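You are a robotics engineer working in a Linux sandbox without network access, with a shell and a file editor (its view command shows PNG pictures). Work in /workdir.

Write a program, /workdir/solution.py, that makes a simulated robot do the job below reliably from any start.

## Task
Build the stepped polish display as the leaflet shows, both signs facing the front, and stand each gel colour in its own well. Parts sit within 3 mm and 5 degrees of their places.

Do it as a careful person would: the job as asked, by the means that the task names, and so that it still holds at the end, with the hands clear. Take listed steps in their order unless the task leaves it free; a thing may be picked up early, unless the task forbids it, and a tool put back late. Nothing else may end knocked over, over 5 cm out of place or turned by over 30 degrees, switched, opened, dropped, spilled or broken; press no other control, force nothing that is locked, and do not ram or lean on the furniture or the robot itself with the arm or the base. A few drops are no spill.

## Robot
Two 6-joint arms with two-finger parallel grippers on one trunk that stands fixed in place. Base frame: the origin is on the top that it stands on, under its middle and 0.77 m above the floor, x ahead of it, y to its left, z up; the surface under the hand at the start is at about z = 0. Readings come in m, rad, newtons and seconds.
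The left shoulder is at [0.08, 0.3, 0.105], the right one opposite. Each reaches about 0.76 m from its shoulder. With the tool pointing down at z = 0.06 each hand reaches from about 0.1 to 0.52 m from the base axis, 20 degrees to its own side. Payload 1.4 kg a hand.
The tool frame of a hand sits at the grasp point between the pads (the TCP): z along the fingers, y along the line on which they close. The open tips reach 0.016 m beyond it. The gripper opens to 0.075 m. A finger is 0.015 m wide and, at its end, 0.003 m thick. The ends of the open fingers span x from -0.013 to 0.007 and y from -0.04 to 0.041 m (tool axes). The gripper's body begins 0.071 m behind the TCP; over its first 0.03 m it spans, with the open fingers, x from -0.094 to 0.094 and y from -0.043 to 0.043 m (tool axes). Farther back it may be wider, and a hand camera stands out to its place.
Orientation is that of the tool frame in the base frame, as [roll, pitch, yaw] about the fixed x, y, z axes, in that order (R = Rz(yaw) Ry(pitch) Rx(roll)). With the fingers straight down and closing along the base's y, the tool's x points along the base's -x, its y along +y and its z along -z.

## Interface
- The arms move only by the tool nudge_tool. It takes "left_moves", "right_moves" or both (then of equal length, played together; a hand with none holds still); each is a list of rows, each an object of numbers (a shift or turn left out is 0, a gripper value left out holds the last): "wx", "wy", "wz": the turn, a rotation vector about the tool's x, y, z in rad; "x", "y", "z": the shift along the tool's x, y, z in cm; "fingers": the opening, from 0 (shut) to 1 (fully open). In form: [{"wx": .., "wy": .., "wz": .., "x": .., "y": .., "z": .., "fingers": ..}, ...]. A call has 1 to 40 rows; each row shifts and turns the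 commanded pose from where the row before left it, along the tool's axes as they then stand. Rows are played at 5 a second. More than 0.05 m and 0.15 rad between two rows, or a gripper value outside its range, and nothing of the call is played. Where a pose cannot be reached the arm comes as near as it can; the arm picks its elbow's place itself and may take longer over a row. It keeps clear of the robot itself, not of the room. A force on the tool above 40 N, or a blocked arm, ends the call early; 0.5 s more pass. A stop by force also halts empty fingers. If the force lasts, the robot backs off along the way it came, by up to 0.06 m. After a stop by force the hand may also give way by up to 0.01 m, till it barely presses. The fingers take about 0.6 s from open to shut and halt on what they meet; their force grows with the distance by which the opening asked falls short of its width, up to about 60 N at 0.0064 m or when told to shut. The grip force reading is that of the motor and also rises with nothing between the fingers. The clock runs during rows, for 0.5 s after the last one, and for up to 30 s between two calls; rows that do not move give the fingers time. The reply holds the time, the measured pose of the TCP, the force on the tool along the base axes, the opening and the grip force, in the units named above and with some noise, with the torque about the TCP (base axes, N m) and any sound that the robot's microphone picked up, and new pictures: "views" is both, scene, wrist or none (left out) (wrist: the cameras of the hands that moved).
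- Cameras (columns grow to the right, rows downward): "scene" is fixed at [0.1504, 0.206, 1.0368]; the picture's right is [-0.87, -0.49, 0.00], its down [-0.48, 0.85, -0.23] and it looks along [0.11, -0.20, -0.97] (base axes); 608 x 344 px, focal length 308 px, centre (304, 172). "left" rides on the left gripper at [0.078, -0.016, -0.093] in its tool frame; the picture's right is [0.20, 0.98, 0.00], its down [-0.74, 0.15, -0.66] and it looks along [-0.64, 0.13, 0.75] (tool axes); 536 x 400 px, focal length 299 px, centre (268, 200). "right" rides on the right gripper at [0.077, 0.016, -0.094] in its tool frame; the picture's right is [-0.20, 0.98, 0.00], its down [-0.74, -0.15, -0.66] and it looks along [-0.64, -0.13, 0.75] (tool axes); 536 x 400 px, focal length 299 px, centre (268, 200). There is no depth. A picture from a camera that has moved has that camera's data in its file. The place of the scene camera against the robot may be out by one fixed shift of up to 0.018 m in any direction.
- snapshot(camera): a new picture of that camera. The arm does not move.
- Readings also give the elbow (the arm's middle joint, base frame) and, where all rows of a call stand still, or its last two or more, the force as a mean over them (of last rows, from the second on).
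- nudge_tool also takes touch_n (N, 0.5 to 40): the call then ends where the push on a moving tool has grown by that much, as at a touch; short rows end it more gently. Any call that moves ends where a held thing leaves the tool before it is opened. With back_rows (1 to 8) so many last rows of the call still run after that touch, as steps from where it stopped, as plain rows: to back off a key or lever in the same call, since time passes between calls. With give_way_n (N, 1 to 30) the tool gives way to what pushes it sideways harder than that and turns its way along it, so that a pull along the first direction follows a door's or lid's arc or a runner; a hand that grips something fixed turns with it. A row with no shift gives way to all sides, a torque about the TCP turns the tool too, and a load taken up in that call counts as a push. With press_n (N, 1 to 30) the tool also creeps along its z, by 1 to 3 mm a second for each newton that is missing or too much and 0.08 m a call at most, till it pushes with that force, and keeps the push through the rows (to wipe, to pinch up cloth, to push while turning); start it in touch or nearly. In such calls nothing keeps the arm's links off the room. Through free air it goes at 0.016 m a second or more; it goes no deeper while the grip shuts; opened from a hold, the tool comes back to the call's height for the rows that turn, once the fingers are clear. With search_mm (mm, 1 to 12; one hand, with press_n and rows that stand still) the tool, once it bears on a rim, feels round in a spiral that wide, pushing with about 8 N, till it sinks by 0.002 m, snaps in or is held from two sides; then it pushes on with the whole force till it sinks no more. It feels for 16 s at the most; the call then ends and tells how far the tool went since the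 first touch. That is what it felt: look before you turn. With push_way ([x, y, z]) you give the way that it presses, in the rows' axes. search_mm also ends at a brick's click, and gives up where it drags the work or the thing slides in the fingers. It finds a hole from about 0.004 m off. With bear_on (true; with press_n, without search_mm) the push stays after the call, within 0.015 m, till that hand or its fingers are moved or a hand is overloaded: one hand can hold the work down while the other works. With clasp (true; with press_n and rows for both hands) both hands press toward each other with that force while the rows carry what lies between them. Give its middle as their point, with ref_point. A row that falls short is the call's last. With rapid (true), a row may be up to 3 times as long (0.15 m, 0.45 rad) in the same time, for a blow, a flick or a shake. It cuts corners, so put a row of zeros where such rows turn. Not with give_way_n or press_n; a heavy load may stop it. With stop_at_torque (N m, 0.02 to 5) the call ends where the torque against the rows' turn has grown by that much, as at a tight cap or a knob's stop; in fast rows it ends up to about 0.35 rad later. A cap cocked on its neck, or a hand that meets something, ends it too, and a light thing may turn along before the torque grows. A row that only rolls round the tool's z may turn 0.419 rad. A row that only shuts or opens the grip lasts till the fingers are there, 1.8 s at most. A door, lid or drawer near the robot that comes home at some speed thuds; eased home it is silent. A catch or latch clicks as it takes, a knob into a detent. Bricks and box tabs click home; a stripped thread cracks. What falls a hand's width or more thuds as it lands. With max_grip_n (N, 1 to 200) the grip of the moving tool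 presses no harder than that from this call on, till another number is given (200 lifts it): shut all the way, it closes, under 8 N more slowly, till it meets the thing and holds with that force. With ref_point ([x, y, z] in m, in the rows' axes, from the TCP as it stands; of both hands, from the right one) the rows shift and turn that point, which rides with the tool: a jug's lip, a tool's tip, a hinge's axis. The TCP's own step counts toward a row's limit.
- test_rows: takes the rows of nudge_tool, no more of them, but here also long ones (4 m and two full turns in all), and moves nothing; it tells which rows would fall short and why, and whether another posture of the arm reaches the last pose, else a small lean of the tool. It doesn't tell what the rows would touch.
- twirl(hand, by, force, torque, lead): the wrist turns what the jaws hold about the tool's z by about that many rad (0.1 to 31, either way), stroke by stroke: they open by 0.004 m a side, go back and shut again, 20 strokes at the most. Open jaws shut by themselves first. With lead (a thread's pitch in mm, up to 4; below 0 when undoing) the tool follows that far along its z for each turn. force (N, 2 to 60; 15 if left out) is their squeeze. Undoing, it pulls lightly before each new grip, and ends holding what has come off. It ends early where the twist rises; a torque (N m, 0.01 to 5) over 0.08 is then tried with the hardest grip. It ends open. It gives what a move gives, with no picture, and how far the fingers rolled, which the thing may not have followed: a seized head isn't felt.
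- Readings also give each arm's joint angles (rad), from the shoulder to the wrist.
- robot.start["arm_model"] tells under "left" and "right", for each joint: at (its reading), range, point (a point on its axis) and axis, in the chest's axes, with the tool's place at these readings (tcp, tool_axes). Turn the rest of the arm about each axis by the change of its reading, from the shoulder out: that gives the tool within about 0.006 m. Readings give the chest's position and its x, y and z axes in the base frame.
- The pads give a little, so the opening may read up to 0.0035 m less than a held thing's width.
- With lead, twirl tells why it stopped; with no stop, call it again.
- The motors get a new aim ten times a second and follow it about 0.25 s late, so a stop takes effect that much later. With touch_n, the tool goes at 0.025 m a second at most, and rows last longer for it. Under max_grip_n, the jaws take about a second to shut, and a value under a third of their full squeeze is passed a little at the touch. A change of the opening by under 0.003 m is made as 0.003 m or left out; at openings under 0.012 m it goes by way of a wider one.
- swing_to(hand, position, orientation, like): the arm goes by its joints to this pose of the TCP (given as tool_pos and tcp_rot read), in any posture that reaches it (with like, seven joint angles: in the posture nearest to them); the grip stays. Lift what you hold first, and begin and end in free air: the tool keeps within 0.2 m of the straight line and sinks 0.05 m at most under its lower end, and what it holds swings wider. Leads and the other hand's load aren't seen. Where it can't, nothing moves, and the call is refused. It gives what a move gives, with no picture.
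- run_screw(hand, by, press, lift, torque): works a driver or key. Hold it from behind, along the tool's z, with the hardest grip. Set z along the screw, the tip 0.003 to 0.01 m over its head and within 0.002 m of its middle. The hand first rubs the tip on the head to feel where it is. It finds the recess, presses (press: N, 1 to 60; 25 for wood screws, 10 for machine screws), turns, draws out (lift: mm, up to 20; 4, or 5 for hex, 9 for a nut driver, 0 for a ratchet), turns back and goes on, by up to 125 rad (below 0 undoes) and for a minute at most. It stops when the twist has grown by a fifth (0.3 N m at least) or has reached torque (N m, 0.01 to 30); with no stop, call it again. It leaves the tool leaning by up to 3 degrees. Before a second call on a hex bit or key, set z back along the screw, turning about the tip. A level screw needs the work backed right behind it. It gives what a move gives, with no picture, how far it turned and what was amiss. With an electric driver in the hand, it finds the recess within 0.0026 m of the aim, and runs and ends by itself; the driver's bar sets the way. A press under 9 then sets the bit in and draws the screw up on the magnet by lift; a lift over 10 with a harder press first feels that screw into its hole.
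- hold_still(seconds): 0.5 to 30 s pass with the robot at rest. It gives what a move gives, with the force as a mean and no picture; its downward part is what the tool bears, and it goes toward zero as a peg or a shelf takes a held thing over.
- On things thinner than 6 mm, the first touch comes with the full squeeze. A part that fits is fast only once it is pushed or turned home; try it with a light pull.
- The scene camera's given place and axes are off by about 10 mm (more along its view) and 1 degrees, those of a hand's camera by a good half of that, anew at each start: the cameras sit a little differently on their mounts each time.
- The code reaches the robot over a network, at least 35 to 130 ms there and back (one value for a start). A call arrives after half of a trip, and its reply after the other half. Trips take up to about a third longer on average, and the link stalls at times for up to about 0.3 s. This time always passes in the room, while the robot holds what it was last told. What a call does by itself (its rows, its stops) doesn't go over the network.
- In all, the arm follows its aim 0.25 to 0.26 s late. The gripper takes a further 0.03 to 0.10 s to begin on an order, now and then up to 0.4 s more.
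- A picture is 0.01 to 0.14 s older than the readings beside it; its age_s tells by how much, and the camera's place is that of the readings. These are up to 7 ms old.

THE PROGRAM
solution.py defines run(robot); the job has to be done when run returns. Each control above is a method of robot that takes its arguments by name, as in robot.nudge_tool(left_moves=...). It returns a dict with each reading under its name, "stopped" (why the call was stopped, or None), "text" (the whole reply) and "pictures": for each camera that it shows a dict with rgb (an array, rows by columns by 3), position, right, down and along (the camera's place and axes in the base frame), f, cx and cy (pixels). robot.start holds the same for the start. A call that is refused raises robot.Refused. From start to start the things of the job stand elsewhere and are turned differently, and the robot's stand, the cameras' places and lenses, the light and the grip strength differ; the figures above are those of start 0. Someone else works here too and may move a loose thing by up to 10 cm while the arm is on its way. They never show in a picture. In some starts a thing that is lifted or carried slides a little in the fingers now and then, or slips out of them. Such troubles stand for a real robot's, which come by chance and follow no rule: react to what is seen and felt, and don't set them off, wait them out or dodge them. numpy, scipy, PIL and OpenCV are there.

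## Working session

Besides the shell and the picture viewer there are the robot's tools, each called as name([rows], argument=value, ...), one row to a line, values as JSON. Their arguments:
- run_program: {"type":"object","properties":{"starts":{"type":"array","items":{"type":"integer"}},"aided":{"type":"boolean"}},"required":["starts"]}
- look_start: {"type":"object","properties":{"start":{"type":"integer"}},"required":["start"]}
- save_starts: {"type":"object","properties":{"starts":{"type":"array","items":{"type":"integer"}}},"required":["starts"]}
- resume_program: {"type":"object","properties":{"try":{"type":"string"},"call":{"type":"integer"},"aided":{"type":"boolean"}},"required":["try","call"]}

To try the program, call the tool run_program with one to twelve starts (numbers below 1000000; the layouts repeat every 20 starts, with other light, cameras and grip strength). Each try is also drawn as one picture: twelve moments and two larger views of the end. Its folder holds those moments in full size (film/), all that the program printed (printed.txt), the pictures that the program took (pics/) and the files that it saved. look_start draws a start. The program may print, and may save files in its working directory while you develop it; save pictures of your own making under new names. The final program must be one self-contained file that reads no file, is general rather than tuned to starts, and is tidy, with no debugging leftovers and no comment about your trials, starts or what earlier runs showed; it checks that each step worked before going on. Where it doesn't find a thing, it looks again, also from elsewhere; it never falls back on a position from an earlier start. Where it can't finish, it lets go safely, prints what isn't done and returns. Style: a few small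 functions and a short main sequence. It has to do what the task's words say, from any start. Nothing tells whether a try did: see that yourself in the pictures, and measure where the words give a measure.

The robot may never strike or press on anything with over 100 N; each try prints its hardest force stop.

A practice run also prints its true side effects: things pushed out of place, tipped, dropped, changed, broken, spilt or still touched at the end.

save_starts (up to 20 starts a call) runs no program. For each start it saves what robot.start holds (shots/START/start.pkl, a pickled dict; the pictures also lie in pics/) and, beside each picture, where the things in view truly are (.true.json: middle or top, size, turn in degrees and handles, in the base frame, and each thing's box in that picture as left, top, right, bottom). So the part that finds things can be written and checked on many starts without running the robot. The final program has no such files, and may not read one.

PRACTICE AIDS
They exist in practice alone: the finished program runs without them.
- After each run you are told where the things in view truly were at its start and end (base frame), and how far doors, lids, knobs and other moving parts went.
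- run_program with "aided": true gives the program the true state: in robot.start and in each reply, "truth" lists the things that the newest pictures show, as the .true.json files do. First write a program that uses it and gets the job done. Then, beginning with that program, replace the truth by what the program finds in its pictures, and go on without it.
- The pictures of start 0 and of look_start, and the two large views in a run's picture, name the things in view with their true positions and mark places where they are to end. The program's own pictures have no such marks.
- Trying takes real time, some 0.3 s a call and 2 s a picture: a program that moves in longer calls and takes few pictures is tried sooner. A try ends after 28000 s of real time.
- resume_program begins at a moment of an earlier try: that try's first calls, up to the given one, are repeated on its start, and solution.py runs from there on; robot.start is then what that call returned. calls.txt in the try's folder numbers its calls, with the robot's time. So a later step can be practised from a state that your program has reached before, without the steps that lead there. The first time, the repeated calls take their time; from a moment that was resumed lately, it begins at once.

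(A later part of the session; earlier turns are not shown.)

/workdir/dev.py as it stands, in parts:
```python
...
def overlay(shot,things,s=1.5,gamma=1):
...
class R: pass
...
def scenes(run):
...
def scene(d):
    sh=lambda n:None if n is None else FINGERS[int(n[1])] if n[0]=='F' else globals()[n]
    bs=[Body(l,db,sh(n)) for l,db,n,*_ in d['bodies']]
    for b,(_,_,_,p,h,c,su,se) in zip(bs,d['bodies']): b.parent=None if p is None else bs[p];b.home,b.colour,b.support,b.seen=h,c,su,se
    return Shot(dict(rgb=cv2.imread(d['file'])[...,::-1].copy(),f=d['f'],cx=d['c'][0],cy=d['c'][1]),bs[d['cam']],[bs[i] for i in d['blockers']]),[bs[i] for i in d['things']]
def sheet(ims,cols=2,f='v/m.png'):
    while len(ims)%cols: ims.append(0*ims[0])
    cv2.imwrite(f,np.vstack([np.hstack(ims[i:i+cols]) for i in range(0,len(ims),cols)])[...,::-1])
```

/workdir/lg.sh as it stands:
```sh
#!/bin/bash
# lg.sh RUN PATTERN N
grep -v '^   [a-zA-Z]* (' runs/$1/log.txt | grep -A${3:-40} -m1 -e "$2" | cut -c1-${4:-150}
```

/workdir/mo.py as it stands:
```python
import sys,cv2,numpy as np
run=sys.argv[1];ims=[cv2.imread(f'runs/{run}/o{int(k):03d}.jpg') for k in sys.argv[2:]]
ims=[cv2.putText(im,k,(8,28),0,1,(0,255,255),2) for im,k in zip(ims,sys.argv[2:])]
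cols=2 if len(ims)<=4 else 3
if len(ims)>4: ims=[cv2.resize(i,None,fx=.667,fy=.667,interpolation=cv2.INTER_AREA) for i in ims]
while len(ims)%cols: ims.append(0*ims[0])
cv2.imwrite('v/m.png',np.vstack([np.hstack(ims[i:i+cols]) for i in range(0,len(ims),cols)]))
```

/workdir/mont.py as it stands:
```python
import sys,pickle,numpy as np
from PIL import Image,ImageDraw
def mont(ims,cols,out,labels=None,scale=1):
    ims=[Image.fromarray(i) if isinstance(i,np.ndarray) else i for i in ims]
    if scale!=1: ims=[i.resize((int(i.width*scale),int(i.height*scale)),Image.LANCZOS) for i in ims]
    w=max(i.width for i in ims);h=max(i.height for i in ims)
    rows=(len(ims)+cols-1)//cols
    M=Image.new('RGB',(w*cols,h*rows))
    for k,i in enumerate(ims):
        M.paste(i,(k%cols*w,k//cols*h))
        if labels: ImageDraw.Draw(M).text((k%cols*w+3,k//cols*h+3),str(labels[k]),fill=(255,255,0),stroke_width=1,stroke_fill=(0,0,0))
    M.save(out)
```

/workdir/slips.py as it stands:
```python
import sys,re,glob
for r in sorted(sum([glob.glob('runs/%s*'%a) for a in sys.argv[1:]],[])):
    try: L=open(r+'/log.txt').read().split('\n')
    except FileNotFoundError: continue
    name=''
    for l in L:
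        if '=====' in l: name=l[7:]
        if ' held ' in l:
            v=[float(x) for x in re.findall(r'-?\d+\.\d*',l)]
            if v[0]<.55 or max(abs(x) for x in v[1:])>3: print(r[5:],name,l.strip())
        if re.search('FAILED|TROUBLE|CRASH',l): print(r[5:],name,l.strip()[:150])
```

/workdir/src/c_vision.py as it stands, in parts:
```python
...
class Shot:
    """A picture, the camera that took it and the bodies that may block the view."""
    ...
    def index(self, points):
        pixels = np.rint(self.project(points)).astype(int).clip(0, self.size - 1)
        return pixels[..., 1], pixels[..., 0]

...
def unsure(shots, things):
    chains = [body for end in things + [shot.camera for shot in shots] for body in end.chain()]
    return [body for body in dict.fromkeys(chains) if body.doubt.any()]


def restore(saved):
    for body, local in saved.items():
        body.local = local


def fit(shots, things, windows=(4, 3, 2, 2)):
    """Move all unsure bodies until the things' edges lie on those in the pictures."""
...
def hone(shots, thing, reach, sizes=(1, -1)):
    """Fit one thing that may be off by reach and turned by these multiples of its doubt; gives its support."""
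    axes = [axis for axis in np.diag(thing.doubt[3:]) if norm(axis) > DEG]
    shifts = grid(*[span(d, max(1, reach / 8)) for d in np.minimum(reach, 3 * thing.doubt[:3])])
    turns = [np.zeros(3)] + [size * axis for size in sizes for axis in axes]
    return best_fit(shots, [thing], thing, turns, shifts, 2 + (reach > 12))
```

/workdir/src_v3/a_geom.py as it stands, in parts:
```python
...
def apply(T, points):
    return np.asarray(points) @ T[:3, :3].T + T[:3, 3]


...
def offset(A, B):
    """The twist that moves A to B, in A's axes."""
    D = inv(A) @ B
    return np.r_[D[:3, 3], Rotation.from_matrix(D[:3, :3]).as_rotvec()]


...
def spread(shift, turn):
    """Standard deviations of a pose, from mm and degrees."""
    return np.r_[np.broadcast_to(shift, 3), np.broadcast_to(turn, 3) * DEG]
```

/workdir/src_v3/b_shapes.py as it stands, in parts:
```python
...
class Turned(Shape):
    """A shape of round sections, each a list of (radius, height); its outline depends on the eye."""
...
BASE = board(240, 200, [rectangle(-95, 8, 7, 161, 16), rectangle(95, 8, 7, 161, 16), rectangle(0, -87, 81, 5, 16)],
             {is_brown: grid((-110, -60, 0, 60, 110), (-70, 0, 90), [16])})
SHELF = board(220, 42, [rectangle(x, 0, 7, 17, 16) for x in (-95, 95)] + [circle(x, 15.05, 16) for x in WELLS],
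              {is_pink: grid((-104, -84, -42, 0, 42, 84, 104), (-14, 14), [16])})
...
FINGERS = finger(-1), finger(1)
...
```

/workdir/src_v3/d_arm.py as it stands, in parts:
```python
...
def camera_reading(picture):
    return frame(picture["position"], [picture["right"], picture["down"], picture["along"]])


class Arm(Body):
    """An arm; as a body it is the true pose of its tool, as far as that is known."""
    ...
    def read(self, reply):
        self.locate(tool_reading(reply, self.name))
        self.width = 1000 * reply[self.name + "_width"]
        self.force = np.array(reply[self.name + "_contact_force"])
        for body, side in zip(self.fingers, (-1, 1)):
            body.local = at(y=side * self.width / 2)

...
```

```bash
cd /workdir; sed -i "s/if ' held ' in l:/if re.match(r'#\\\\d+ held',l):/" slips.py; python3 slips.py 034 | cut -c1-170
```

```text
034_start0  TROUBLE left stopped in row 2 (left hand): the held thing left the tool; the commanded pose is now the measured one (361.9 26.7 93.2 y116.6 t162.9) (3
034_start0  FAILED turn_base the left arm did not get there: stopped in row 2 (left hand): the held thing left the tool; the commanded pose is now the measured on
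034_start0 header sign FAILED complete it did not go in
034_start0 price sign #85 held 0.94 50 [ 0.23 -0.03  1.96 -0.01  3.84 -0.03]
034_start0 grey #105 held 0.77 150 [-4.27  0.17 -1.86  0.2  -3.14  0.01]
034_start0 black #131 held 0.83 160 [-0.02  0.05 -0.2   0.02  4.78 -0.  ]
034_start0 teal #150 held 0.79 172 [ 4.12 -0.12  2.07  0.04  2.73 -0.  ]
034_start1 header sign FAILED complete no grasp fits
034_start1 header sign FAILED complete no grasp fits
034_start1 header sign FAILED complete no grasp fits
034_start1 header sign FAILED complete no grasp fits
034_start1 header sign FAILED complete no grasp fits
034_start5 header sign #55 held 0.84 142 [-1.56  0.15  3.97  0.18 -0.07  0.06]
034_start5 header sign #57 held 0.92 145 [-1.5   0.04 -3.73 -0.07  1.04  0.17]
034_start5 price sign #66 held 0.75 56 [-0.61 -0.   -6.84  0.   -7.56  0.04]
034_start5 price sign #68 held 0.96 53 [ 2.13 -0.    7.53  0.    4.79  0.03]
034_start5 price sign #71 held 0.86 51 [-0.02  0.01  2.05 -0.04  3.62 -0.02]
034_start5 grey FAILED complete it is not where it was
034_start5 grey #93 held 0.68 154 [-2.55  0.08 -0.89 -0.06 -3.36 -0.  ]
034_start5 orange #173 held 0.71 187 [ 4.29 -0.2   1.97 -0.12  3.07  0.01]
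034_start5 yellow FAILED complete the red does not sit in its place
034_start5 red #193 held 0.75 190 [ 6.32  0.17  3.98  0.11  6.24 -0.01]
034_start5 red #197 held 0.78 174 [-3.42 -0.08 -2.09  0.05 -3.82  0.  ]
034_start5 red FAILED complete the red does not sit in its place
034_start5 red FAILED complete the red does not sit in its place
034_start5 red FAILED complete the red does not sit in its place
034_start5 red FAILED complete the red does not sit in its place
034_start6 left side panel FAILED complete the left side panel does not sit in its place
034_start6 header sign #81 held 0.88 129 [-0.   -0.01  4.77 -0.11 -0.57 -0.07]
034_start6 header sign #83 held 0.92 130 [-1.5   0.14 -3.5   0.16  1.02  0.18]
034_start6 header sign FAILED complete it did not go in
034_start6 header sign FAILED complete it did not go in
034_start6 header sign FAILED complete it did not go in
034_start6 price sign FAILED complete the fingers missed it
034_start6 white #158 held 0.61 174 [ 3.87 -0.2   3.63 -0.3   5.85  0.02]
034_start6 white FAILED complete its place is out of reach
034_start6 white FAILED complete its place is out of reach
034_start6 white FAILED complete its place is out of reach
034_start6 white FAILED complete its place is out of reach
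034_start6 white FAILED complete its place is out of reach
034_start7 back shelf FAILED complete no free way for the left hand
034_start7 back shelf FAILED complete its place is out of reach
034_start7 back shelf FAILED complete its place is out of reach
034_start7 back shelf FAILED complete its place is out of reach
034_start7 back shelf FAILED complete its place is out of reach
034_start8  FAILED turn_base the fingers missed it
034_start8  FAILED turn_base the fingers missed it
034_start8  FAILED turn_base the fingers missed it
034_start8  FAILED turn_base the fingers missed it
034_start8  FAILED turn_base the fingers missed it
```

```bash
cd /workdir; ./lg.sh 034_start8 'calib' 18 130; python3 mo.py 034_start8 3 4; echo; ./lg.sh 034_start7 '===== back' 22 150;  echo; ./lg.sh 034_start1 '===== header' 6 150
```

```text
 calibration [0.49 0.57 0.52 0.87 0.52 0.11 1.07 1.38 1.07 0.44]
#1 found 
#2 found 
 chose right -2.11 (210.0 -79.2 25.0 y180.0 t165.0)
#3 reach (299.4 71.7 0.0 y-1.4 t0.0) 0.95 181
#4 reach (299.2 67.2 0.0 y-1.2 t0.0) 0.96 167
 take 0.0 [-2.9  -0.14 -8.87  0.33 -0.47 -0.06]
 FAILED turn_base the fingers missed it
#5 locate (299.9 66.2 0.0 y-1.5 t0.0) 0.94 549 0.94
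#6 found 
#7 found 
 chose right -2.11 (210.0 -79.2 25.0 y180.0 t165.0)
#8 reach (299.5 71.8 0.0 y-1.4 t0.0) 0.96 176
#9 reach (298.9 67.2 0.0 y-1.2 t0.0) 0.96 171
 take 0.0 [-3.55 -0.55 -8.83  0.38 -0.5  -0.33]
 FAILED turn_base the fingers missed it
#10 locate (299.4 66.4 0.0 y-1.5 t0.0) 0.94 552 0.94
#11 found 
#12 found 

 ===== back shelf
 chose left -4.53 (179.3 244.5 31.0 y93.3 t180.0)
#40 reach (176.7 286.5 12.0 y-86.5 t0.0) 1.0 208
#41 reach (176.8 286.2 12.0 y-86.4 t0.0) 1.0 211
 take 41.7 [-0.13 -0.16  0.06  0.17 -0.1  -0.  ]
#42 held 0.96 184 [ 0.09 -0.08  0.46 -0.03  0.01 -0.17]
 go left (180.7 242.8 64.5 y93.7 t179.8) (248.5 328.3 60.5 y-88.3 t179.9) -7 [20 20]
 FAILED complete no free way for the left hand
#43 locate (251.7 -3.6 0.0 y-89.7 t0.0) 0.91 324 0.95
#44 found 
 ===== back shelf
 FAILED complete its place is out of reach
#45 locate (251.2 -3.5 0.0 y-89.7 t0.0) 0.9 324 0.95
#46 found 
 ===== back shelf
 FAILED complete its place is out of reach
#47 locate (251.0 -3.4 0.0 y-89.6 t0.0) 0.9 322 0.95
#48 found 
 ===== back shelf
 FAILED complete its place is out of reach
#49 locate (251.6 -3.8 0.0 y-89.7 t0.0) 0.91 322 0.95
#50 found 
 ===== back shelf

 ===== header sign
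 chose right -3.0 (227.7 -541.1 104.0 y104.8 t155.0)
#50 read (238.9 -578.0 3.9 y-165.3 t0.2) 0.91 266 5.47
 FAILED complete no grasp fits
#51 locate (252.7 -39.9 0.0 y-90.0 t0.0) 0.95 325 0.96
#52 found 
#53 found 
```

View /workdir/v/m.png

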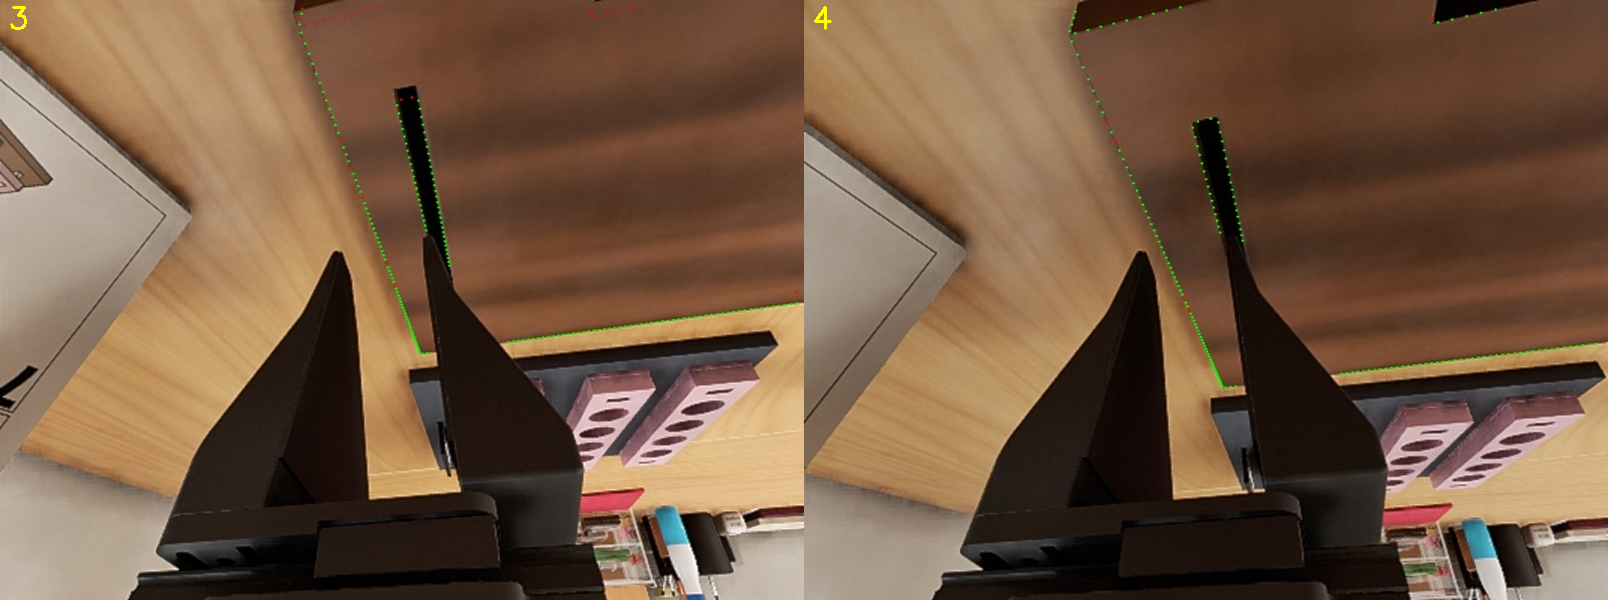

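```bash
cd /workdir; python3 - <<'E'
from dev import *
S=scenes('034_start8');print(S[3]['file'],S[4]['file'])
shot,th=scene(S[4]);arm=shot.camera.parent
print(offset(th[0].pose,arm.pose)/spread(1,1), shot.camera.local[:3,3])
print(apply(inv(th[0].pose)@arm.pose,[[0,12.75,16],[0,-12.75,16],[0,0,0]]))
E
sed -n 66,90p runs/034_start8/calls.txt | tr '\n' ';'
cat > solution.py <<'E'
def run(robot):
    print({k:v for k,v in robot.start.items() if k.startswith('right')})
    for c in ('right','left','scene'): robot.snapshot(camera=c)
E
```

```text
/workdir/runs/034_start8/pics/093_right.png /workdir/runs/034_start8/pics/096_right.png
[ 107.69  -40.88   47.67 -119.19  119.34   15.4 ] [ 78.78  23.18 -98.19]
[[ 94.99 -36.75  32.17]
 [120.49 -36.79  32.24]
 [107.69 -40.88  47.67]]
66 139.2 s snapshot;67 139.3 s snapshot;68 147.7 s nudge_tool;69 147.8 s snapshot;70 147.8 s snapshot;71 149.8 s nudge_tool;72 149.9 s snapshot;73 150.0 s snapshot;74 162.5 s nudge_tool;75 162.6 s test_rows;76 167.4 s nudge_tool;77 167.4 s snapshot;78 167.5 s snapshot;79 169.2 s nudge_tool;80 169.2 s snapshot;81 169.3 s snapshot;82 170.4 s nudge_tool;83 171.2 s nudge_tool;84 172.0 s nudge_tool;85 173.2 s nudge_tool;86 174.5 s nudge_tool;87 176.1 s nudge_tool;88 177.5 s nudge_tool;89 179.1 s nudge_tool;90 180.2 s nudge_tool;
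```

resume_program(try="034_start8", call=85)

```text
start 8: the program ran to its end; ended at 173 s after 3 calls; force stops 0; side effects: wj display base is still touched; picture: runs/035_start8/film.png
truly, at the start (base frame, m): display base middle [0.3, 0.067, 0.008], turned -1.0 degrees; header sign middle [0.347, -0.464, 0.029], turned -178.0 degrees; price sign middle [0.434, 0.339, 0.022], turned -94.0 degrees; bottle shelf middle [0.23, 0.357, 0.02], turned -93.0 degrees; bottle shelf middle [0.302, 0.349, 0.02], turned -95.0 degrees; bottle shelf middle [0.375, 0.341, 0.02], turned -94.0 degrees; side panel middle [0.353, -0.414, 0.087], turned -88.0 degrees; side panel middle [0.351, -0.374, 0.086], turned -88.0 degrees; pink gel polish middle [0.365, -0.211, 0.04], turned -90.0 degrees; red gel polish middle [0.249, -0.269, 0.04], turned -90.0 degrees; orange gel polish middle [0.422, -0.153, 0.04], turned -90.0 degrees; yellow gel polish middle [0.307, -0.224, 0.04], turned 107.0 degrees; green gel polish middle [0.423, -0.269, 0.04], turned -90.0 degrees; teal gel polish middle [0.248, -0.153, 0.04], turned -90.0 degrees; blue gel polish middle [0.307, -0.269, 0.04], turned -90.0 degrees; purple gel polish middle [0.422, -0.211, 0.04], turned -90.0 degrees
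truly, at the end (base frame, m): display base middle [0.3, 0.067, 0.008], turned -1.0 degrees; header sign middle [0.347, -0.464, 0.029], turned -178.0 degrees; price sign middle [0.434, 0.339, 0.022], turned -94.0 degrees; bottle shelf middle [0.23, 0.357, 0.02], turned -93.0 degrees; bottle shelf middle [0.302, 0.349, 0.02], turned -95.0 degrees; bottle shelf middle [0.375, 0.341, 0.02], turned -94.0 degrees; side panel middle [0.353, -0.414, 0.087], turned -88.0 degrees; side panel middle [0.351, -0.374, 0.086], turned -88.0 degrees; pink gel polish middle [0.365, -0.211, 0.04], turned -90.0 degrees; red gel polish middle [0.249, -0.269, 0.04], turned -90.0 degrees; orange gel polish middle [0.422, -0.153, 0.04], turned -90.0 degrees; yellow gel polish middle [0.307, -0.224, 0.04], turned 107.0 degrees; green gel polish middle [0.423, -0.269, 0.04], turned -90.0 degrees; teal gel polish middle [0.248, -0.153, 0.04], turned -90.0 degrees; blue gel polish middle [0.307, -0.269, 0.04], turned -90.0 degrees; purple gel polish middle [0.422, -0.211, 0.04], turned -90.0 degrees
{'right_tool_pos': [0.4008, 0.0358, 0.0409], 'right_tcp_rot': [-3.074, 0.288, -1.578], 'right_contact_force': [1.5, 1.6, 5.9], 'right_moment': [-0.06, -0.04, -0.02], 'right_width': 0.0252, 'right_grasp_force': 0.0, 'right_joint angles': [0.787, 0.733, 0.0, 1.148, 1.005, 1.421, -0.747], 'right_elbow': [0.199, -0.1612, 0.301], "right joints allow a turn about the tool's z of": [2.967, -1.222]}
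```

```bash
cd /workdir; ls runs/035_start8/pics | tail -4; python3 - <<'E'
import cv2,glob,numpy as np
f=sorted(glob.glob('/workdir/runs/035_start8/pics/*right.png'))[-1]
im=cv2.imread(f)
im2=cv2.resize((255*(im[100:260,190:370]/255)**.6).astype('uint8'),None,fx=3.75,fy=3.75,interpolation=cv2.INTER_CUBIC)
cv2.imwrite('/workdir/v/m.png',np.hstack([cv2.resize(im,None,fx=1.5,fy=1.5),im2]))
E
```

```text
104_left.json
104_left.png
105_scene.json
105_scene.png
```

View /workdir/v/m.png

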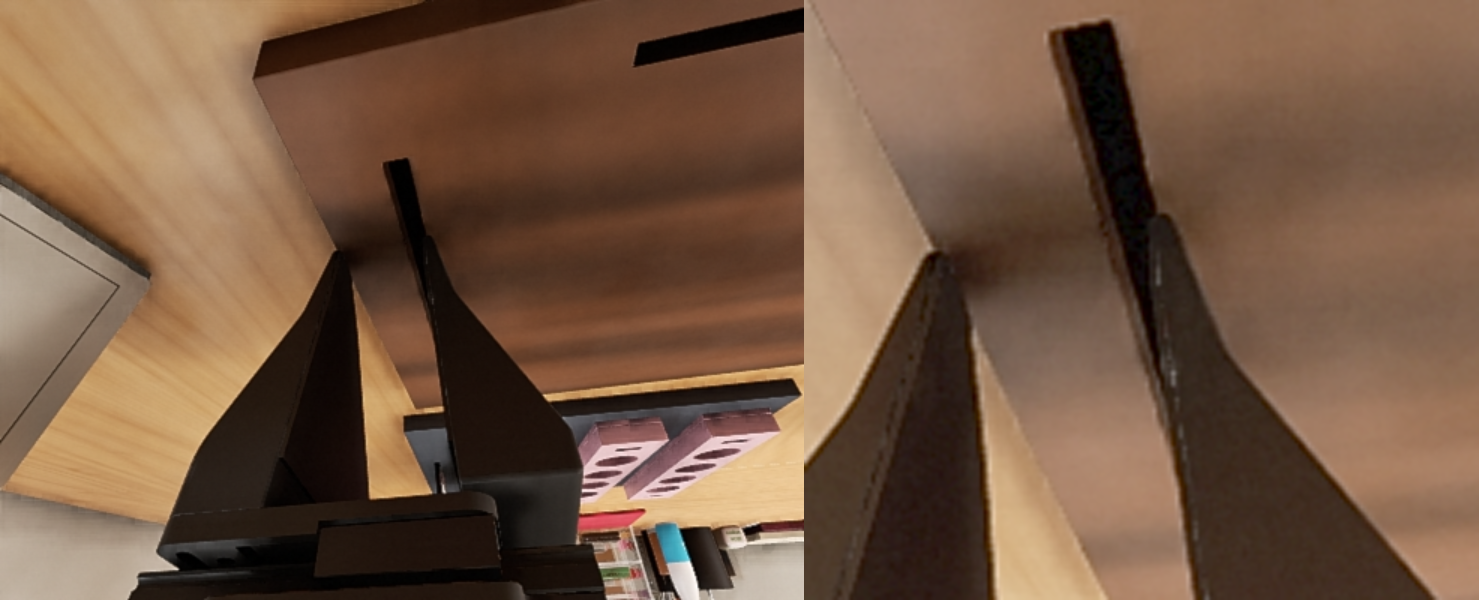

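resume_program(try="034_start8", call=84)

```text
start 8: the program ran to its end; ended at 172 s after 3 calls; force stops 0; side effects: wj display base is still touched; picture: runs/036_start8/film.png
truly, at the start (base frame, m): display base middle [0.3, 0.067, 0.008], turned -1.0 degrees; header sign middle [0.347, -0.464, 0.029], turned -178.0 degrees; price sign middle [0.434, 0.339, 0.022], turned -94.0 degrees; bottle shelf middle [0.23, 0.357, 0.02], turned -93.0 degrees; bottle shelf middle [0.302, 0.349, 0.02], turned -95.0 degrees; bottle shelf middle [0.375, 0.341, 0.02], turned -94.0 degrees; side panel middle [0.353, -0.414, 0.087], turned -88.0 degrees; side panel middle [0.351, -0.374, 0.086], turned -88.0 degrees; pink gel polish middle [0.365, -0.211, 0.04], turned -90.0 degrees; red gel polish middle [0.249, -0.269, 0.04], turned -90.0 degrees; orange gel polish middle [0.422, -0.153, 0.04], turned -90.0 degrees; yellow gel polish middle [0.307, -0.224, 0.04], turned 107.0 degrees; green gel polish middle [0.423, -0.269, 0.04], turned -90.0 degrees; teal gel polish middle [0.248, -0.153, 0.04], turned -90.0 degrees; blue gel polish middle [0.307, -0.269, 0.04], turned -90.0 degrees; purple gel polish middle [0.422, -0.211, 0.04], turned -90.0 degrees
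truly, at the end (base frame, m): display base middle [0.3, 0.067, 0.008], turned -1.0 degrees; header sign middle [0.347, -0.464, 0.029], turned -178.0 degrees; price sign middle [0.434, 0.339, 0.022], turned -94.0 degrees; bottle shelf middle [0.23, 0.357, 0.02], turned -93.0 degrees; bottle shelf middle [0.302, 0.349, 0.02], turned -95.0 degrees; bottle shelf middle [0.375, 0.341, 0.02], turned -94.0 degrees; side panel middle [0.353, -0.414, 0.087], turned -88.0 degrees; side panel middle [0.351, -0.374, 0.086], turned -88.0 degrees; pink gel polish middle [0.365, -0.211, 0.04], turned -90.0 degrees; red gel polish middle [0.249, -0.269, 0.04], turned -90.0 degrees; orange gel polish middle [0.422, -0.153, 0.04], turned -90.0 degrees; yellow gel polish middle [0.307, -0.224, 0.04], turned 107.0 degrees; green gel polish middle [0.423, -0.269, 0.04], turned -90.0 degrees; teal gel polish middle [0.248, -0.153, 0.04], turned -90.0 degrees; blue gel polish middle [0.307, -0.269, 0.04], turned -90.0 degrees; purple gel polish middle [0.422, -0.211, 0.04], turned -90.0 degrees
{'right_tool_pos': [0.401, 0.0354, 0.0415], 'right_tcp_rot': [-3.076, 0.286, -1.578], 'right_contact_force': [1.0, 1.2, 0.8], 'right_moment': [-0.03, -0.02, -0.02], 'right_width': 0.0252, 'right_grasp_force': 0.0, 'right_joint angles': [0.787, 0.735, 0.0, 1.141, 1.012, 1.421, -0.749], 'right_elbow': [0.199, -0.1612, 0.301], "right joints allow a turn about the tool's z of": [2.967, -1.222]}
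```

```bash
cd /workdir; cat > h2.py <<'E'
from dev import *
S=scenes('034_start8');ims=[]
shot,th=scene(S[4]);base=th[0];hand=shot.camera.parent
def cam(f):
    d=json.load(open(f[:-4]+'.json'));d['rgb']=cv2.imread(f)[...,::-1].copy();return d
r=R();r.start=pickle.load(open('shots/8/start.pkl','rb'));arm=Arm(r,'right')
p4=cam(S[4]['file']);T4=camera_reading(p4)@inv(arm.mount);H4=hand.local;B=base.local
for f in (S[3]['file'],S[4]['file'],sorted(glob.glob('runs/036_start8/pics/*right.png'))[-1],sorted(glob.glob('runs/035_start8/pics/*right.png'))[-1]):
    p=cam(f);T=camera_reading(p)@inv(arm.mount);hand.local=H4@inv(T4)@T;base.local=B
    s=Shot(p,shot.camera,shot.blockers);a=inv(base.pose)@hand.pose
    hand.doubt=spread(3,1);hone([s],base,8);b=inv(base.pose)@hand.pose
    print(a[:3,3],b[:3,3],offset(a,b)/spread(1,1),base.support)
    fing=[x for x in shot.blockers if x.shape in FINGERS and x.parent is hand]
    s.blockers=[];ims.append(cv2.resize(overlay(s,[base]+fing,3)[300:800,500:1150],None,fx=1,fy=1))
sheet(ims)
E
python3 h2.py
```

```text
[110.91 -47.66  74.06] [108.77 -47.55  74.85] [-0.3   2.14 -0.74 -0.08  0.23  0.  ] 0.9513513513513514
[107.69 -40.88  47.67] [107.67 -40.92  47.78] [ 0.01  0.02 -0.12 -0.01  0.05  0.  ] 0.9640718562874252
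[105.74 -45.42  35.59] [105.2  -43.68  35.5 ] [-1.66  0.53  0.54 -0.1   0.08 -0.19] 0.9752475247524752
[105.46 -45.03  35.04] [105.24 -43.64  35.28] [-1.4   0.22  0.13 -0.08  0.04 -0.16] 0.98
```

View /workdir/v/m.png

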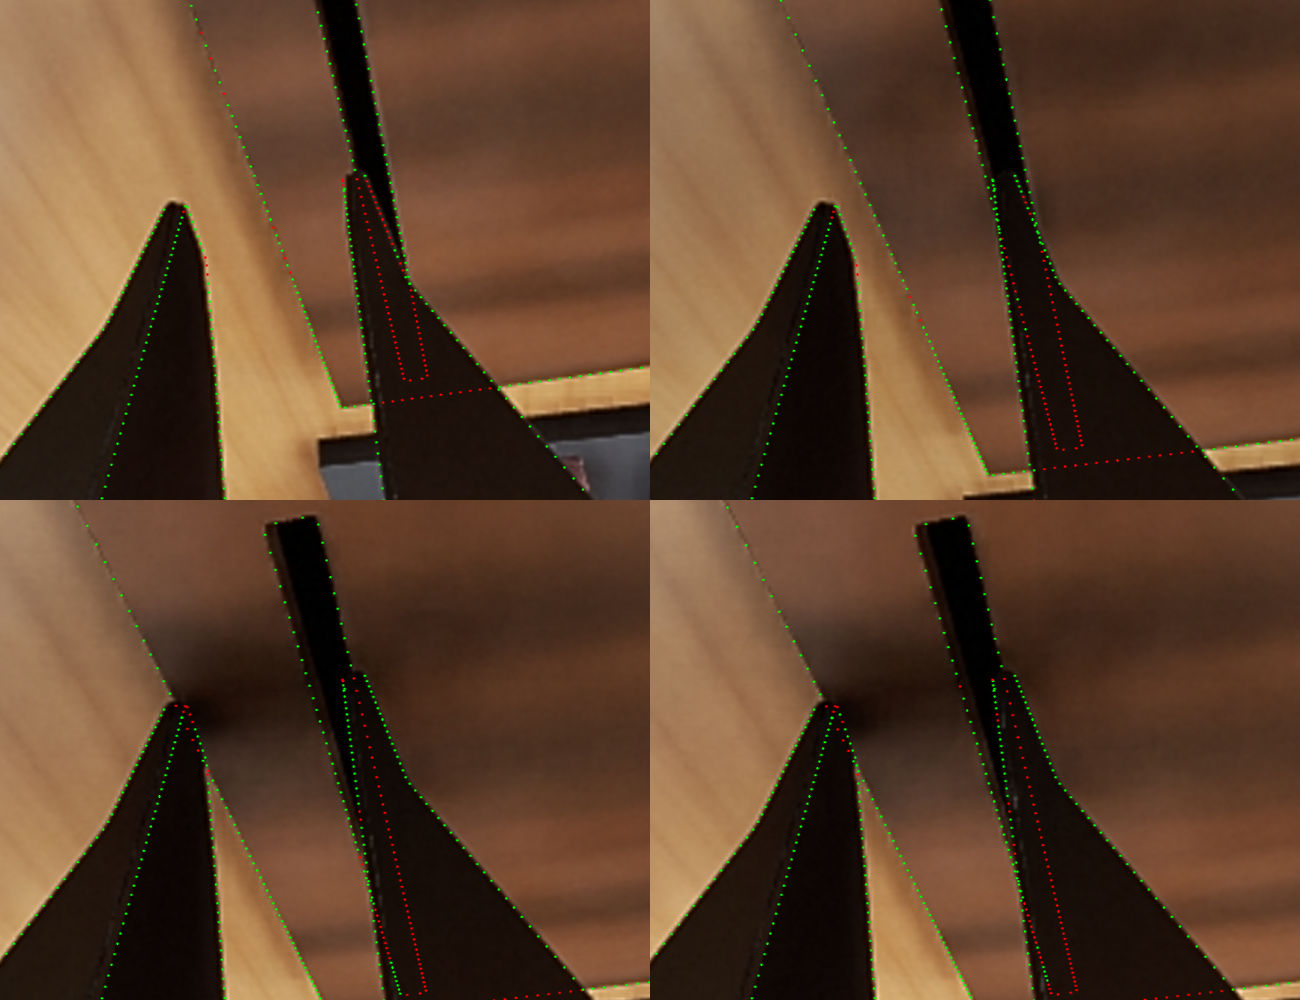

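```bash
cd /workdir; cat t3.py | head -50; ./lg.sh 034_start6 '===== header' 400 140 | grep -v 'held' | awk '/peck/{n++; if(n%4!=1) next} {print}' | head -75
```

```text
exec(open('dev.py').read())
arms,log,base=load_cal(20,102)
for st in range(20):
    T=truth(st);K={'side panel':PANELS,'bottle shelf':SHELVES,'header sign':HEADERS,'price sign':PRICES}
    things=[(n,Body(U,shape=(K[n].shape if n in K else BOTTLE))) for n,U in T if n in K or 'gel' in n]
    o=[]
    for n,b in things:
        if n not in K: continue
        k=K[n];obs=[t for m,t in things if t is not b and not (n=='header sign' and m=='side panel') and not(n=='price sign' and m=='bottle shelf')]
        arm=arms[0] if b.pose[1,3]>0 else arms[1]
        c=min(w[0] for g,_ in k.grasps for w in approaches(arm,k,b.pose,g,50,obs))
        o.append('%s(%d,%d,%d) %.1f'%(n.split()[-1][:2] if n!='header sign' else 'he',*b.pose[:2,3],heading(b.pose),c))
    print(st,*o)
 ===== header sign
 chose right -3.0 (256.9 -451.8 103.9 y103.7 t155.0)
#78 read (268.8 -482.5 3.9 y-166.4 t0.3) 0.9 266 5.36
 chose right -4.99 (268.8 -482.8 49.9 y-166.7 t145.0)
#79 reach (268.8 -482.6 3.8 y-165.9 t0.9) 0.92 125
#80 reach (268.8 -482.6 3.7 y-165.9 t1.8) 0.95 145
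 take 3.1 [ 0.16  0.43  0.42  0.13  0.12 -0.02]
 chose right -2.89 (334.0 32.2 182.0 y-89.9 t144.4)
#85 align [-1.11  2.41 40.65 -0.38  0.56  0.19] [0.5, 0.95, 0.0, 0.0, 1.0, 1.0, 0.95]
#87 align [ 5.63  0.44 39.   -0.52 -2.12  0.08] [0.1, 0.88, 0.0, 0.7, 0.98, 1.0, 0.94]
     peck [ 5.09 -0.74 -3.35] [5.5  0.02] [1.1 1.8 0.6]
     peck [-1.95 -0.08  3.25] [-0.55  0.67] [0.2 0.1 2.5]
#89 align [-1.05  0.8  46.54  0.27  0.24  0.05] [0.5, 0.94, 0.0, 0.0, 1.0, 1.0, 0.96]
#91 align [ 7.35  1.32 40.74  0.1  -2.03  0.04] [0.85, 0.93, 0.0, 0.75, 0.96, 1.0, 0.95]
     peck [-0.16 -0.5   1.78] [ 0.95 -0.82] [0.  0.6 0.8]
     peck [-1.84 -1.34  1.79] [-2.99 -0.8 ] [0.8 0.9 1.2]
     peck [ 2.08 -0.44  1.76] [ 4.   -0.83] [1.2 1.2 2.2]
     peck [-5.39 -1.43  1.54] [-5.44 -0.79] [0.5 0.7 2.2]
     peck [ 4.53 -0.1   1.81] [ 6.02 -0.84] [1.1 1.3 1. ]
#93 align [ 2.37 -0.17 48.03  0.35  0.04 -0.21] [0.55, 0.92, 0.0, 0.0, 0.92, 1.0, 0.95]
#95 align [ 8.91  1.12 39.21  0.03 -2.37 -0.42] [0.95, 0.89, 0.0, 0.8, 0.98, 1.0, 0.95]
     peck [ 5.2   0.36 -5.08] [ 5.67 -0.38] [-0.4 -0.3 -1.5]
     peck [-3.7  -0.97  1.25] [-2.37  0.05] [ 0.  -0.5  2.2]
     peck [0.61 0.04 1.15] [2.18 0.03] [0.4 0.5 1.6]
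     peck [-2.82 -0.38  1.39] [-2.24  0.05] [1.5 0.5 2.9]
     peck [-1.45 -0.1   1.3 ] [0.73 0.04] [-1.1  1.4  2.1]
     peck [-1.95  0.29  1.  ] [0.15 0.04] [-2.  -1.   0.2]
 FAILED complete it did not go in
#96 locate (255.7 33.6 0.0 y-90.3 t0.0) 0.73 224 0.93
#97 found 
 ===== header sign
 chose right -2.89 (332.6 28.3 188.3 y-90.6 t146.5)
#99 align [ 0.83  1.49 42.75 -0.6   0.21 -0.35] [0.6, 0.93, 0.0, 0.25, 1.0, 1.0, 0.95]
#101 align [ 6.56  1.27 36.95 -0.41 -2.29 -0.04] [0.1, 0.91, 0.0, 0.8, 0.96, 1.0, 0.96]
     peck [-0.39  0.44  1.49] [1.07 0.86] [0.7 0.5 1.4]
     peck [-0.85  0.17  1.6 ] [-1.69  0.87] [0.1 0.8 1.8]
     peck [1.74 0.71 1.33] [3.21 0.85] [-1.   0.9  0.8]
     peck [-2.44  0.6   1.26] [-3.4   0.88] [-0.1  1.3  2.1]
     peck [3.48 1.45 1.21] [4.62 0.85] [0.5 0.5 1. ]
#103 align [ 2.17  1.19 49.03  0.45  0.31  0.21] [0.55, 0.92, 0.0, 0.1, 1.0, 1.0, 0.94]
#105 align [ 9.25  2.55 40.55 -0.12 -2.05 -0.06] [0.9, 0.92, 0.0, 0.8, 1.0, 1.0, 0.96]
     peck [ 5.92 -1.93 -5.32] [ 5.5  -0.55] [1.7 0.4 0.7]
     peck [ 0.53 -0.19  2.  ] [ 0.55 -0.52] [-0.1  1.   0.7]
     peck [-0.37 -0.19  1.86] [ 1.69 -0.53] [ 0.4 -0.4  0.5]
     peck [-1.9  -0.92  1.67] [-1.27 -0.52] [0.1 0.2 1.7]
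     peck [2.5  0.07 1.73] [ 3.97 -0.54] [1.4 0.1 1.1]
     peck [-3.66 -0.98  1.68] [-3.78 -0.5 ] [0.5 0.1 2.2]
#107 align [ 0.22 -0.8  49.43  0.28 -0.34  0.02] [0.55, 0.94, 0.0, 0.15, 1.0, 0.98, 0.98]
#109 align [ 7.08  0.63 36.65 -0.59 -2.8  -0.14] [0.2, 0.89, 0.0, 0.85, 1.0, 1.0, 0.94]
     peck [-2.52 -2.12  0.9 ] [-0.31 -0.52] [1.9 2.2 2.6]
     peck [ 2.56 -0.73  0.9 ] [ 3.63 -0.53] [0.1 0.7 0.4]
     peck [-4.49 -1.16  0.61] [-5.62 -0.5 ] [0.  0.8 1.6]
     peck [ 3.49 -0.45  0.72] [ 5.69 -0.54] [-0.1  0.3  1.2]
     peck [-3.9  -0.88  0.45] [-6.42 -0.49] [0.3 0.5 2.4]
 FAILED complete it did not go in
#110 locate (256.4 33.6 0.0 y-90.2 t0.0) 0.67 230 0.91
#111 found 
 ===== header sign
 chose right -2.86 (333.2 28.5 188.5 y-90.4 t146.9)
#113 align [ 3.34  6.29 40.66 -0.44  0.12 -0.44] [0.75, 0.97, 0.0, 0.5, 0.94, 1.0, 0.94]
#115 align [ 6.04  4.92 33.93 -0.11 -1.93  0.22] [1.0, 0.93, 0.0, 0.85, 1.0, 1.0, 0.94]
     peck [ 6.25 -0.43 -6.95] [ 5.5  -0.02] [1.  0.9 0.6]
     peck [1.8  0.72 0.67] [1.65 0.68] [0.3 0.5 1.9]
     peck [1.5  1.02 0.75] [2.44 0.68] [0.7 0.3 1.4]
     peck [0.77 0.45 0.93] [0.37 0.69] [0.6 0.9 1.8]
     peck [3.04 0.6  0.89] [4.04 0.67] [1.9 0.4 2.4]
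     peck [-0.55  0.68  0.55] [-1.38  0.7 ] [0.4 1.6 2.4]
#117 align [ 2.34 -0.92 45.81 -0.58 -0.69  0.07] [0.05, 0.91, 0.0, 0.55, 0.97, 1.0, 0.94]
#119 align [ 7.46  1.84 38.45 -0.29 -2.19  0.15] [0.3, 0.93, 0.0, 0.85, 0.96, 1.0, 0.95]
     peck [ 5.94 -0.74 -2.83] [ 6.3  -0.91] [0.1 0.5 0.4]
     peck [-0.96 -0.02  1.2 ] [-1.11 -0.08] [0.5 0.9 1.8]
     peck [ 1.21 -0.26  1.02] [ 2.3  -0.09] [0.6 0.2 2.5]
     peck [-1.81 -0.77  0.7 ] [-1.02 -0.08] [-0.4  0.3  2.3]
     peck [1.72 0.35 1.29] [ 1.21 -0.09] [1.5 0.6 3.1]
     peck [ 0.26 -0.11  0.89] [ 0.78 -0.08] [-0.2  0.5  1.2]
```

```bash
cd /workdir; ./lg.sh 034_start6 '===== header' 22 140 | tail -16;  ./lg.sh 034_start6 '#93 al' 16 140 | tail -15; python3 mo.py 034_start6 78 81 87 95
```

```text
#81 held 0.88 129 [-0.   -0.01  4.77 -0.11 -0.57 -0.07]
#82 held 0.88 128 [-1.5   0.03 -0.14 -0.04 -0.13 -0.03]
 chose right -2.89 (334.0 32.2 182.0 y-89.9 t144.4)
#83 held 0.92 130 [-1.5   0.14 -3.5   0.16  1.02  0.18]
#84 held 0.95 128 [0.   0.05 0.01 0.03 0.31 0.11]
#85 align [-1.11  2.41 40.65 -0.38  0.56  0.19] [0.5, 0.95, 0.0, 0.0, 1.0, 1.0, 0.95]
#86 held 0.94 127 [0.   0.02 0.07 0.01 0.12 0.03]
#87 align [ 5.63  0.44 39.   -0.52 -2.12  0.08] [0.1, 0.88, 0.0, 0.7, 0.98, 1.0, 0.94]
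     peck [ 5.09 -0.74 -3.35] [5.5  0.02] [1.1 1.8 0.6]
     peck [ 5.06  0.3  -2.84] [ 5.09 -0.74] [ 0.4  0.4 -0.1]
     peck [-1.12 -0.34  1.63] [-0.42  0.67] [0.1 0.9 2. ]
     peck [-0.41  0.02  1.53] [0.35 0.67] [1.1 0.2 1.1]
     peck [-1.95 -0.08  3.25] [-0.55  0.67] [0.2 0.1 2.5]
#88 held 0.96 128 [-1.5   0.02 -2.58 -0.01  0.66  0.02]
#89 align [-1.05  0.8  46.54  0.27  0.24  0.05] [0.5, 0.94, 0.0, 0.0, 1.0, 1.0, 0.96]
#90 held 0.95 128 [ 0.    0.01  0.04 -0.    0.02  0.02]
#95 align [ 8.91  1.12 39.21  0.03 -2.37 -0.42] [0.95, 0.89, 0.0, 0.8, 0.98, 1.0, 0.95]
     peck [ 5.67 -0.38 -6.68] [ 5.5  -0.02] [ 1.2  0.2 -0.2]
     peck [ 5.2   0.36 -5.08] [ 5.67 -0.38] [-0.4 -0.3 -1.5]
     peck [-2.45  0.1   1.05] [-0.26  0.04] [-2.1 -2.6 -0.8]
     peck [-0.88 -0.24  1.48] [1.21 0.04] [0.5 1.1 2. ]
     peck [-1.75 -0.61  1.6 ] [-0.51  0.04] [0.6 0.6 2. ]
     peck [-3.7  -0.97  1.25] [-2.37  0.05] [ 0.  -0.5  2.2]
     peck [ 1.49 -0.08  1.25] [3.68 0.02] [0.2 0.8 1.4]
     peck [-4.5  -0.35  1.26] [-4.04  0.06] [1.2 1.3 2.5]
     peck [-0.77 -0.24  1.21] [1.01 0.04] [-0.4 -0.1  1.6]
     peck [0.61 0.04 1.15] [2.18 0.03] [0.4 0.5 1.6]
     peck [-6.14 -1.3   1.03] [-5.57  0.07] [1.1 1.2 2.6]
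     peck [2.31 0.51 1.13] [5.28 0.02] [0.2 0.1 0.8]
     peck [-4.25 -0.46  1.24] [-2.94  0.05] [0.2 0.8 1.9]
     peck [-2.82 -0.38  1.39] [-2.24  0.05] [1.5 0.5 2.9]
```

View /workdir/v/m.png

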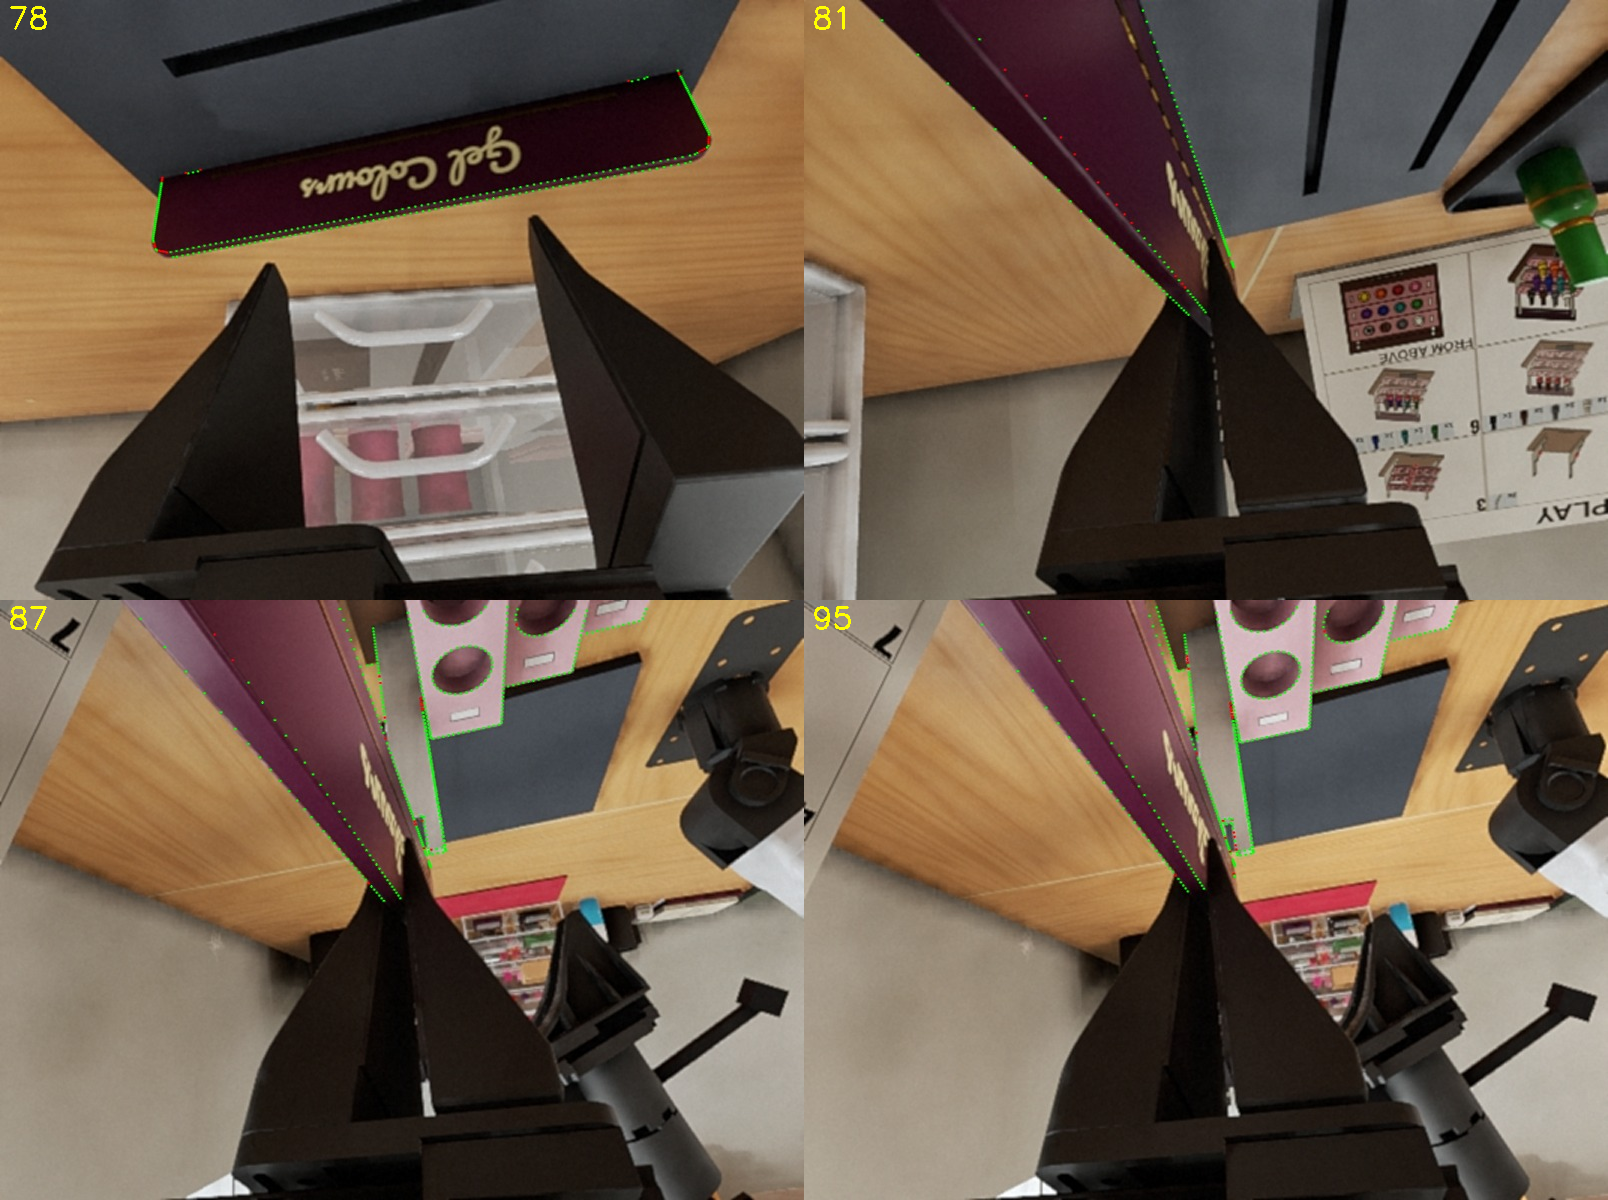

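```bash
cd /workdir; cat > b1.py <<'E'
from dev import *
import random
random.seed(1);D=[]
for run in ('034_start0','034_start5','034_start6'):
    for d in scenes(run).values():
        if d['text'] in('held','reach','free') and d['file'] and d['bodies'][d['things'][-1]][2]=='BOTTLE': D.append(d)
random.shuffle(D);D=D[:70];SC=[scene(d) for d in D];print(len(SC))
st=[{b:b.local for b in unsure([s],t)} for s,t in SC]
def make(p):
    return Turned([[(p['rb'],0),(p['rb'],p['zs']),(12.5,36),(9.5,39)],[(p['rc0'],42),(p['rc1'],p['zc1']),(p['rt'],72)]],
      [(p['r0'],p['z0']),(p['rb']+.15,p['za']),(p['rb']+.15,p['zb']),(p['rk'],p['zk0']),(p['rk'],p['zk1']),(p['rt'],p['zt'])])
def ev(p):
    sh=make(p);out=[]
    for (s,t),s0 in zip(SC,st):
        restore(s0);b=t[-1];b.shape=sh;fit([s],t if len(t)==1 else [t[k] for k in range(len(t)) if t[k].shape in(SHELF,BASE)]+[b],(3,2));out.append(b.support)
    return np.mean(out)
p=dict(rb=14,zs=30,rc0=9.3,rc1=8.2,zc1=71,rt=7.6,zt=72,r0=13.8,z0=.4,za=23.4,zb=24.6,rk=9.7,zk0=39.3,zk1=41.7)
best=ev(p);print(best)
for step in (.4,.25,.15):
    for k in p:
        if k in('zs','zc1'):continue
        for sg in (1,-1):
            while True:
                q=dict(p);q[k]=round(p[k]+sg*step,2)
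                if q['zt']>72: break
                v=ev(q)
                if v<=best+.0007:break
                p,best=q,v
    print(best,p,flush=True)
E
OMP_NUM_THREADS=1 timeout 570 python3 b1.py
```

```text
70
0.779540721595715
0.8666573334236307 {'rb': 14, 'zs': 30, 'rc0': 9.7, 'rc1': 8.6, 'zc1': 71, 'rt': 7.6, 'zt': 71.6, 'r0': 14.2, 'z0': 0.0, 'za': 23.4, 'zb': 25.0, 'rk': 9.7, 'zk0': 39.3, 'zk1': 42.9}
0.8713341056467239 {'rb': 14, 'zs': 30, 'rc0': 9.7, 'rc1': 8.6, 'zc1': 71, 'rt': 7.6, 'zt': 71.6, 'r0': 14.2, 'z0': 0.0, 'za': 23.4, 'zb': 25.25, 'rk': 9.7, 'zk0': 39.3, 'zk1': 42.9}
0.8783081244760934 {'rb': 14, 'zs': 30, 'rc0': 9.55, 'rc1': 8.6, 'zc1': 71, 'rt': 7.6, 'zt': 71.6, 'r0': 14.05, 'z0': 0.15, 'za': 23.55, 'zb': 25.25, 'rk': 9.7, 'zk0': 39.3, 'zk1': 42.9}
```

```bash
cd /workdir; python3 - <<'E'
s=open('b1.py').read()
s=s[:s.index("p=dict(rb")]+'''
p={'rb': 14, 'zs': 30, 'rc0': 9.55, 'rc1': 8.6, 'zc1': 71, 'rt': 7.6, 'zt': 72, 'r0': 14.05, 'z0': 0.15, 'za': 23.55, 'zb': 25.25, 'rk': 9.7, 'zk0': 39.3, 'zk1': 42.9}
best=ev(p);print(best)
for step in (.3,.15):
    for k in ('zt','rt','zk0','zk1','za','zb','z0','rc0','rc1','rk','rb'):
        for sg in (1,-1):
            while True:
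                q=dict(p);q[k]=round(p[k]+sg*step,2);q['r0']=q['rb']
                if q['rk']<q['rc0']: break
                v=ev(q)
                if v<=best+.0007:break
                p,best=q,v
    print(best,p,flush=True)
ev(p);sheet([cv2.resize(overlay(s,t[-1:],1.5)[:420,200:620],None,fx=1,fy=1) for s,t in SC[:8]],4)
'''
s=s.replace("(p['rc1'],p['zc1']),(p['rt'],72)","(p['rc1'],p['zt']-1),(p['rt'],p['zt'])")
open('b1.py','w').write(s)
E
OMP_NUM_THREADS=1 timeout 570 python3 b1.py
```

```text
70
0.8644133088342556
0.8770450868943436 {'rb': 14, 'zs': 30, 'rc0': 9.55, 'rc1': 8.6, 'zc1': 71, 'rt': 7.6, 'zt': 71.7, 'r0': 14, 'z0': 0.75, 'za': 23.55, 'zb': 25.25, 'rk': 9.7, 'zk0': 39.3, 'zk1': 42.6}
0.8780705918789798 {'rb': 14, 'zs': 30, 'rc0': 9.55, 'rc1': 8.6, 'zc1': 71, 'rt': 7.6, 'zt': 71.7, 'r0': 14, 'z0': 0.75, 'za': 23.55, 'zb': 25.4, 'rk': 9.7, 'zk0': 39.3, 'zk1': 42.6}
```

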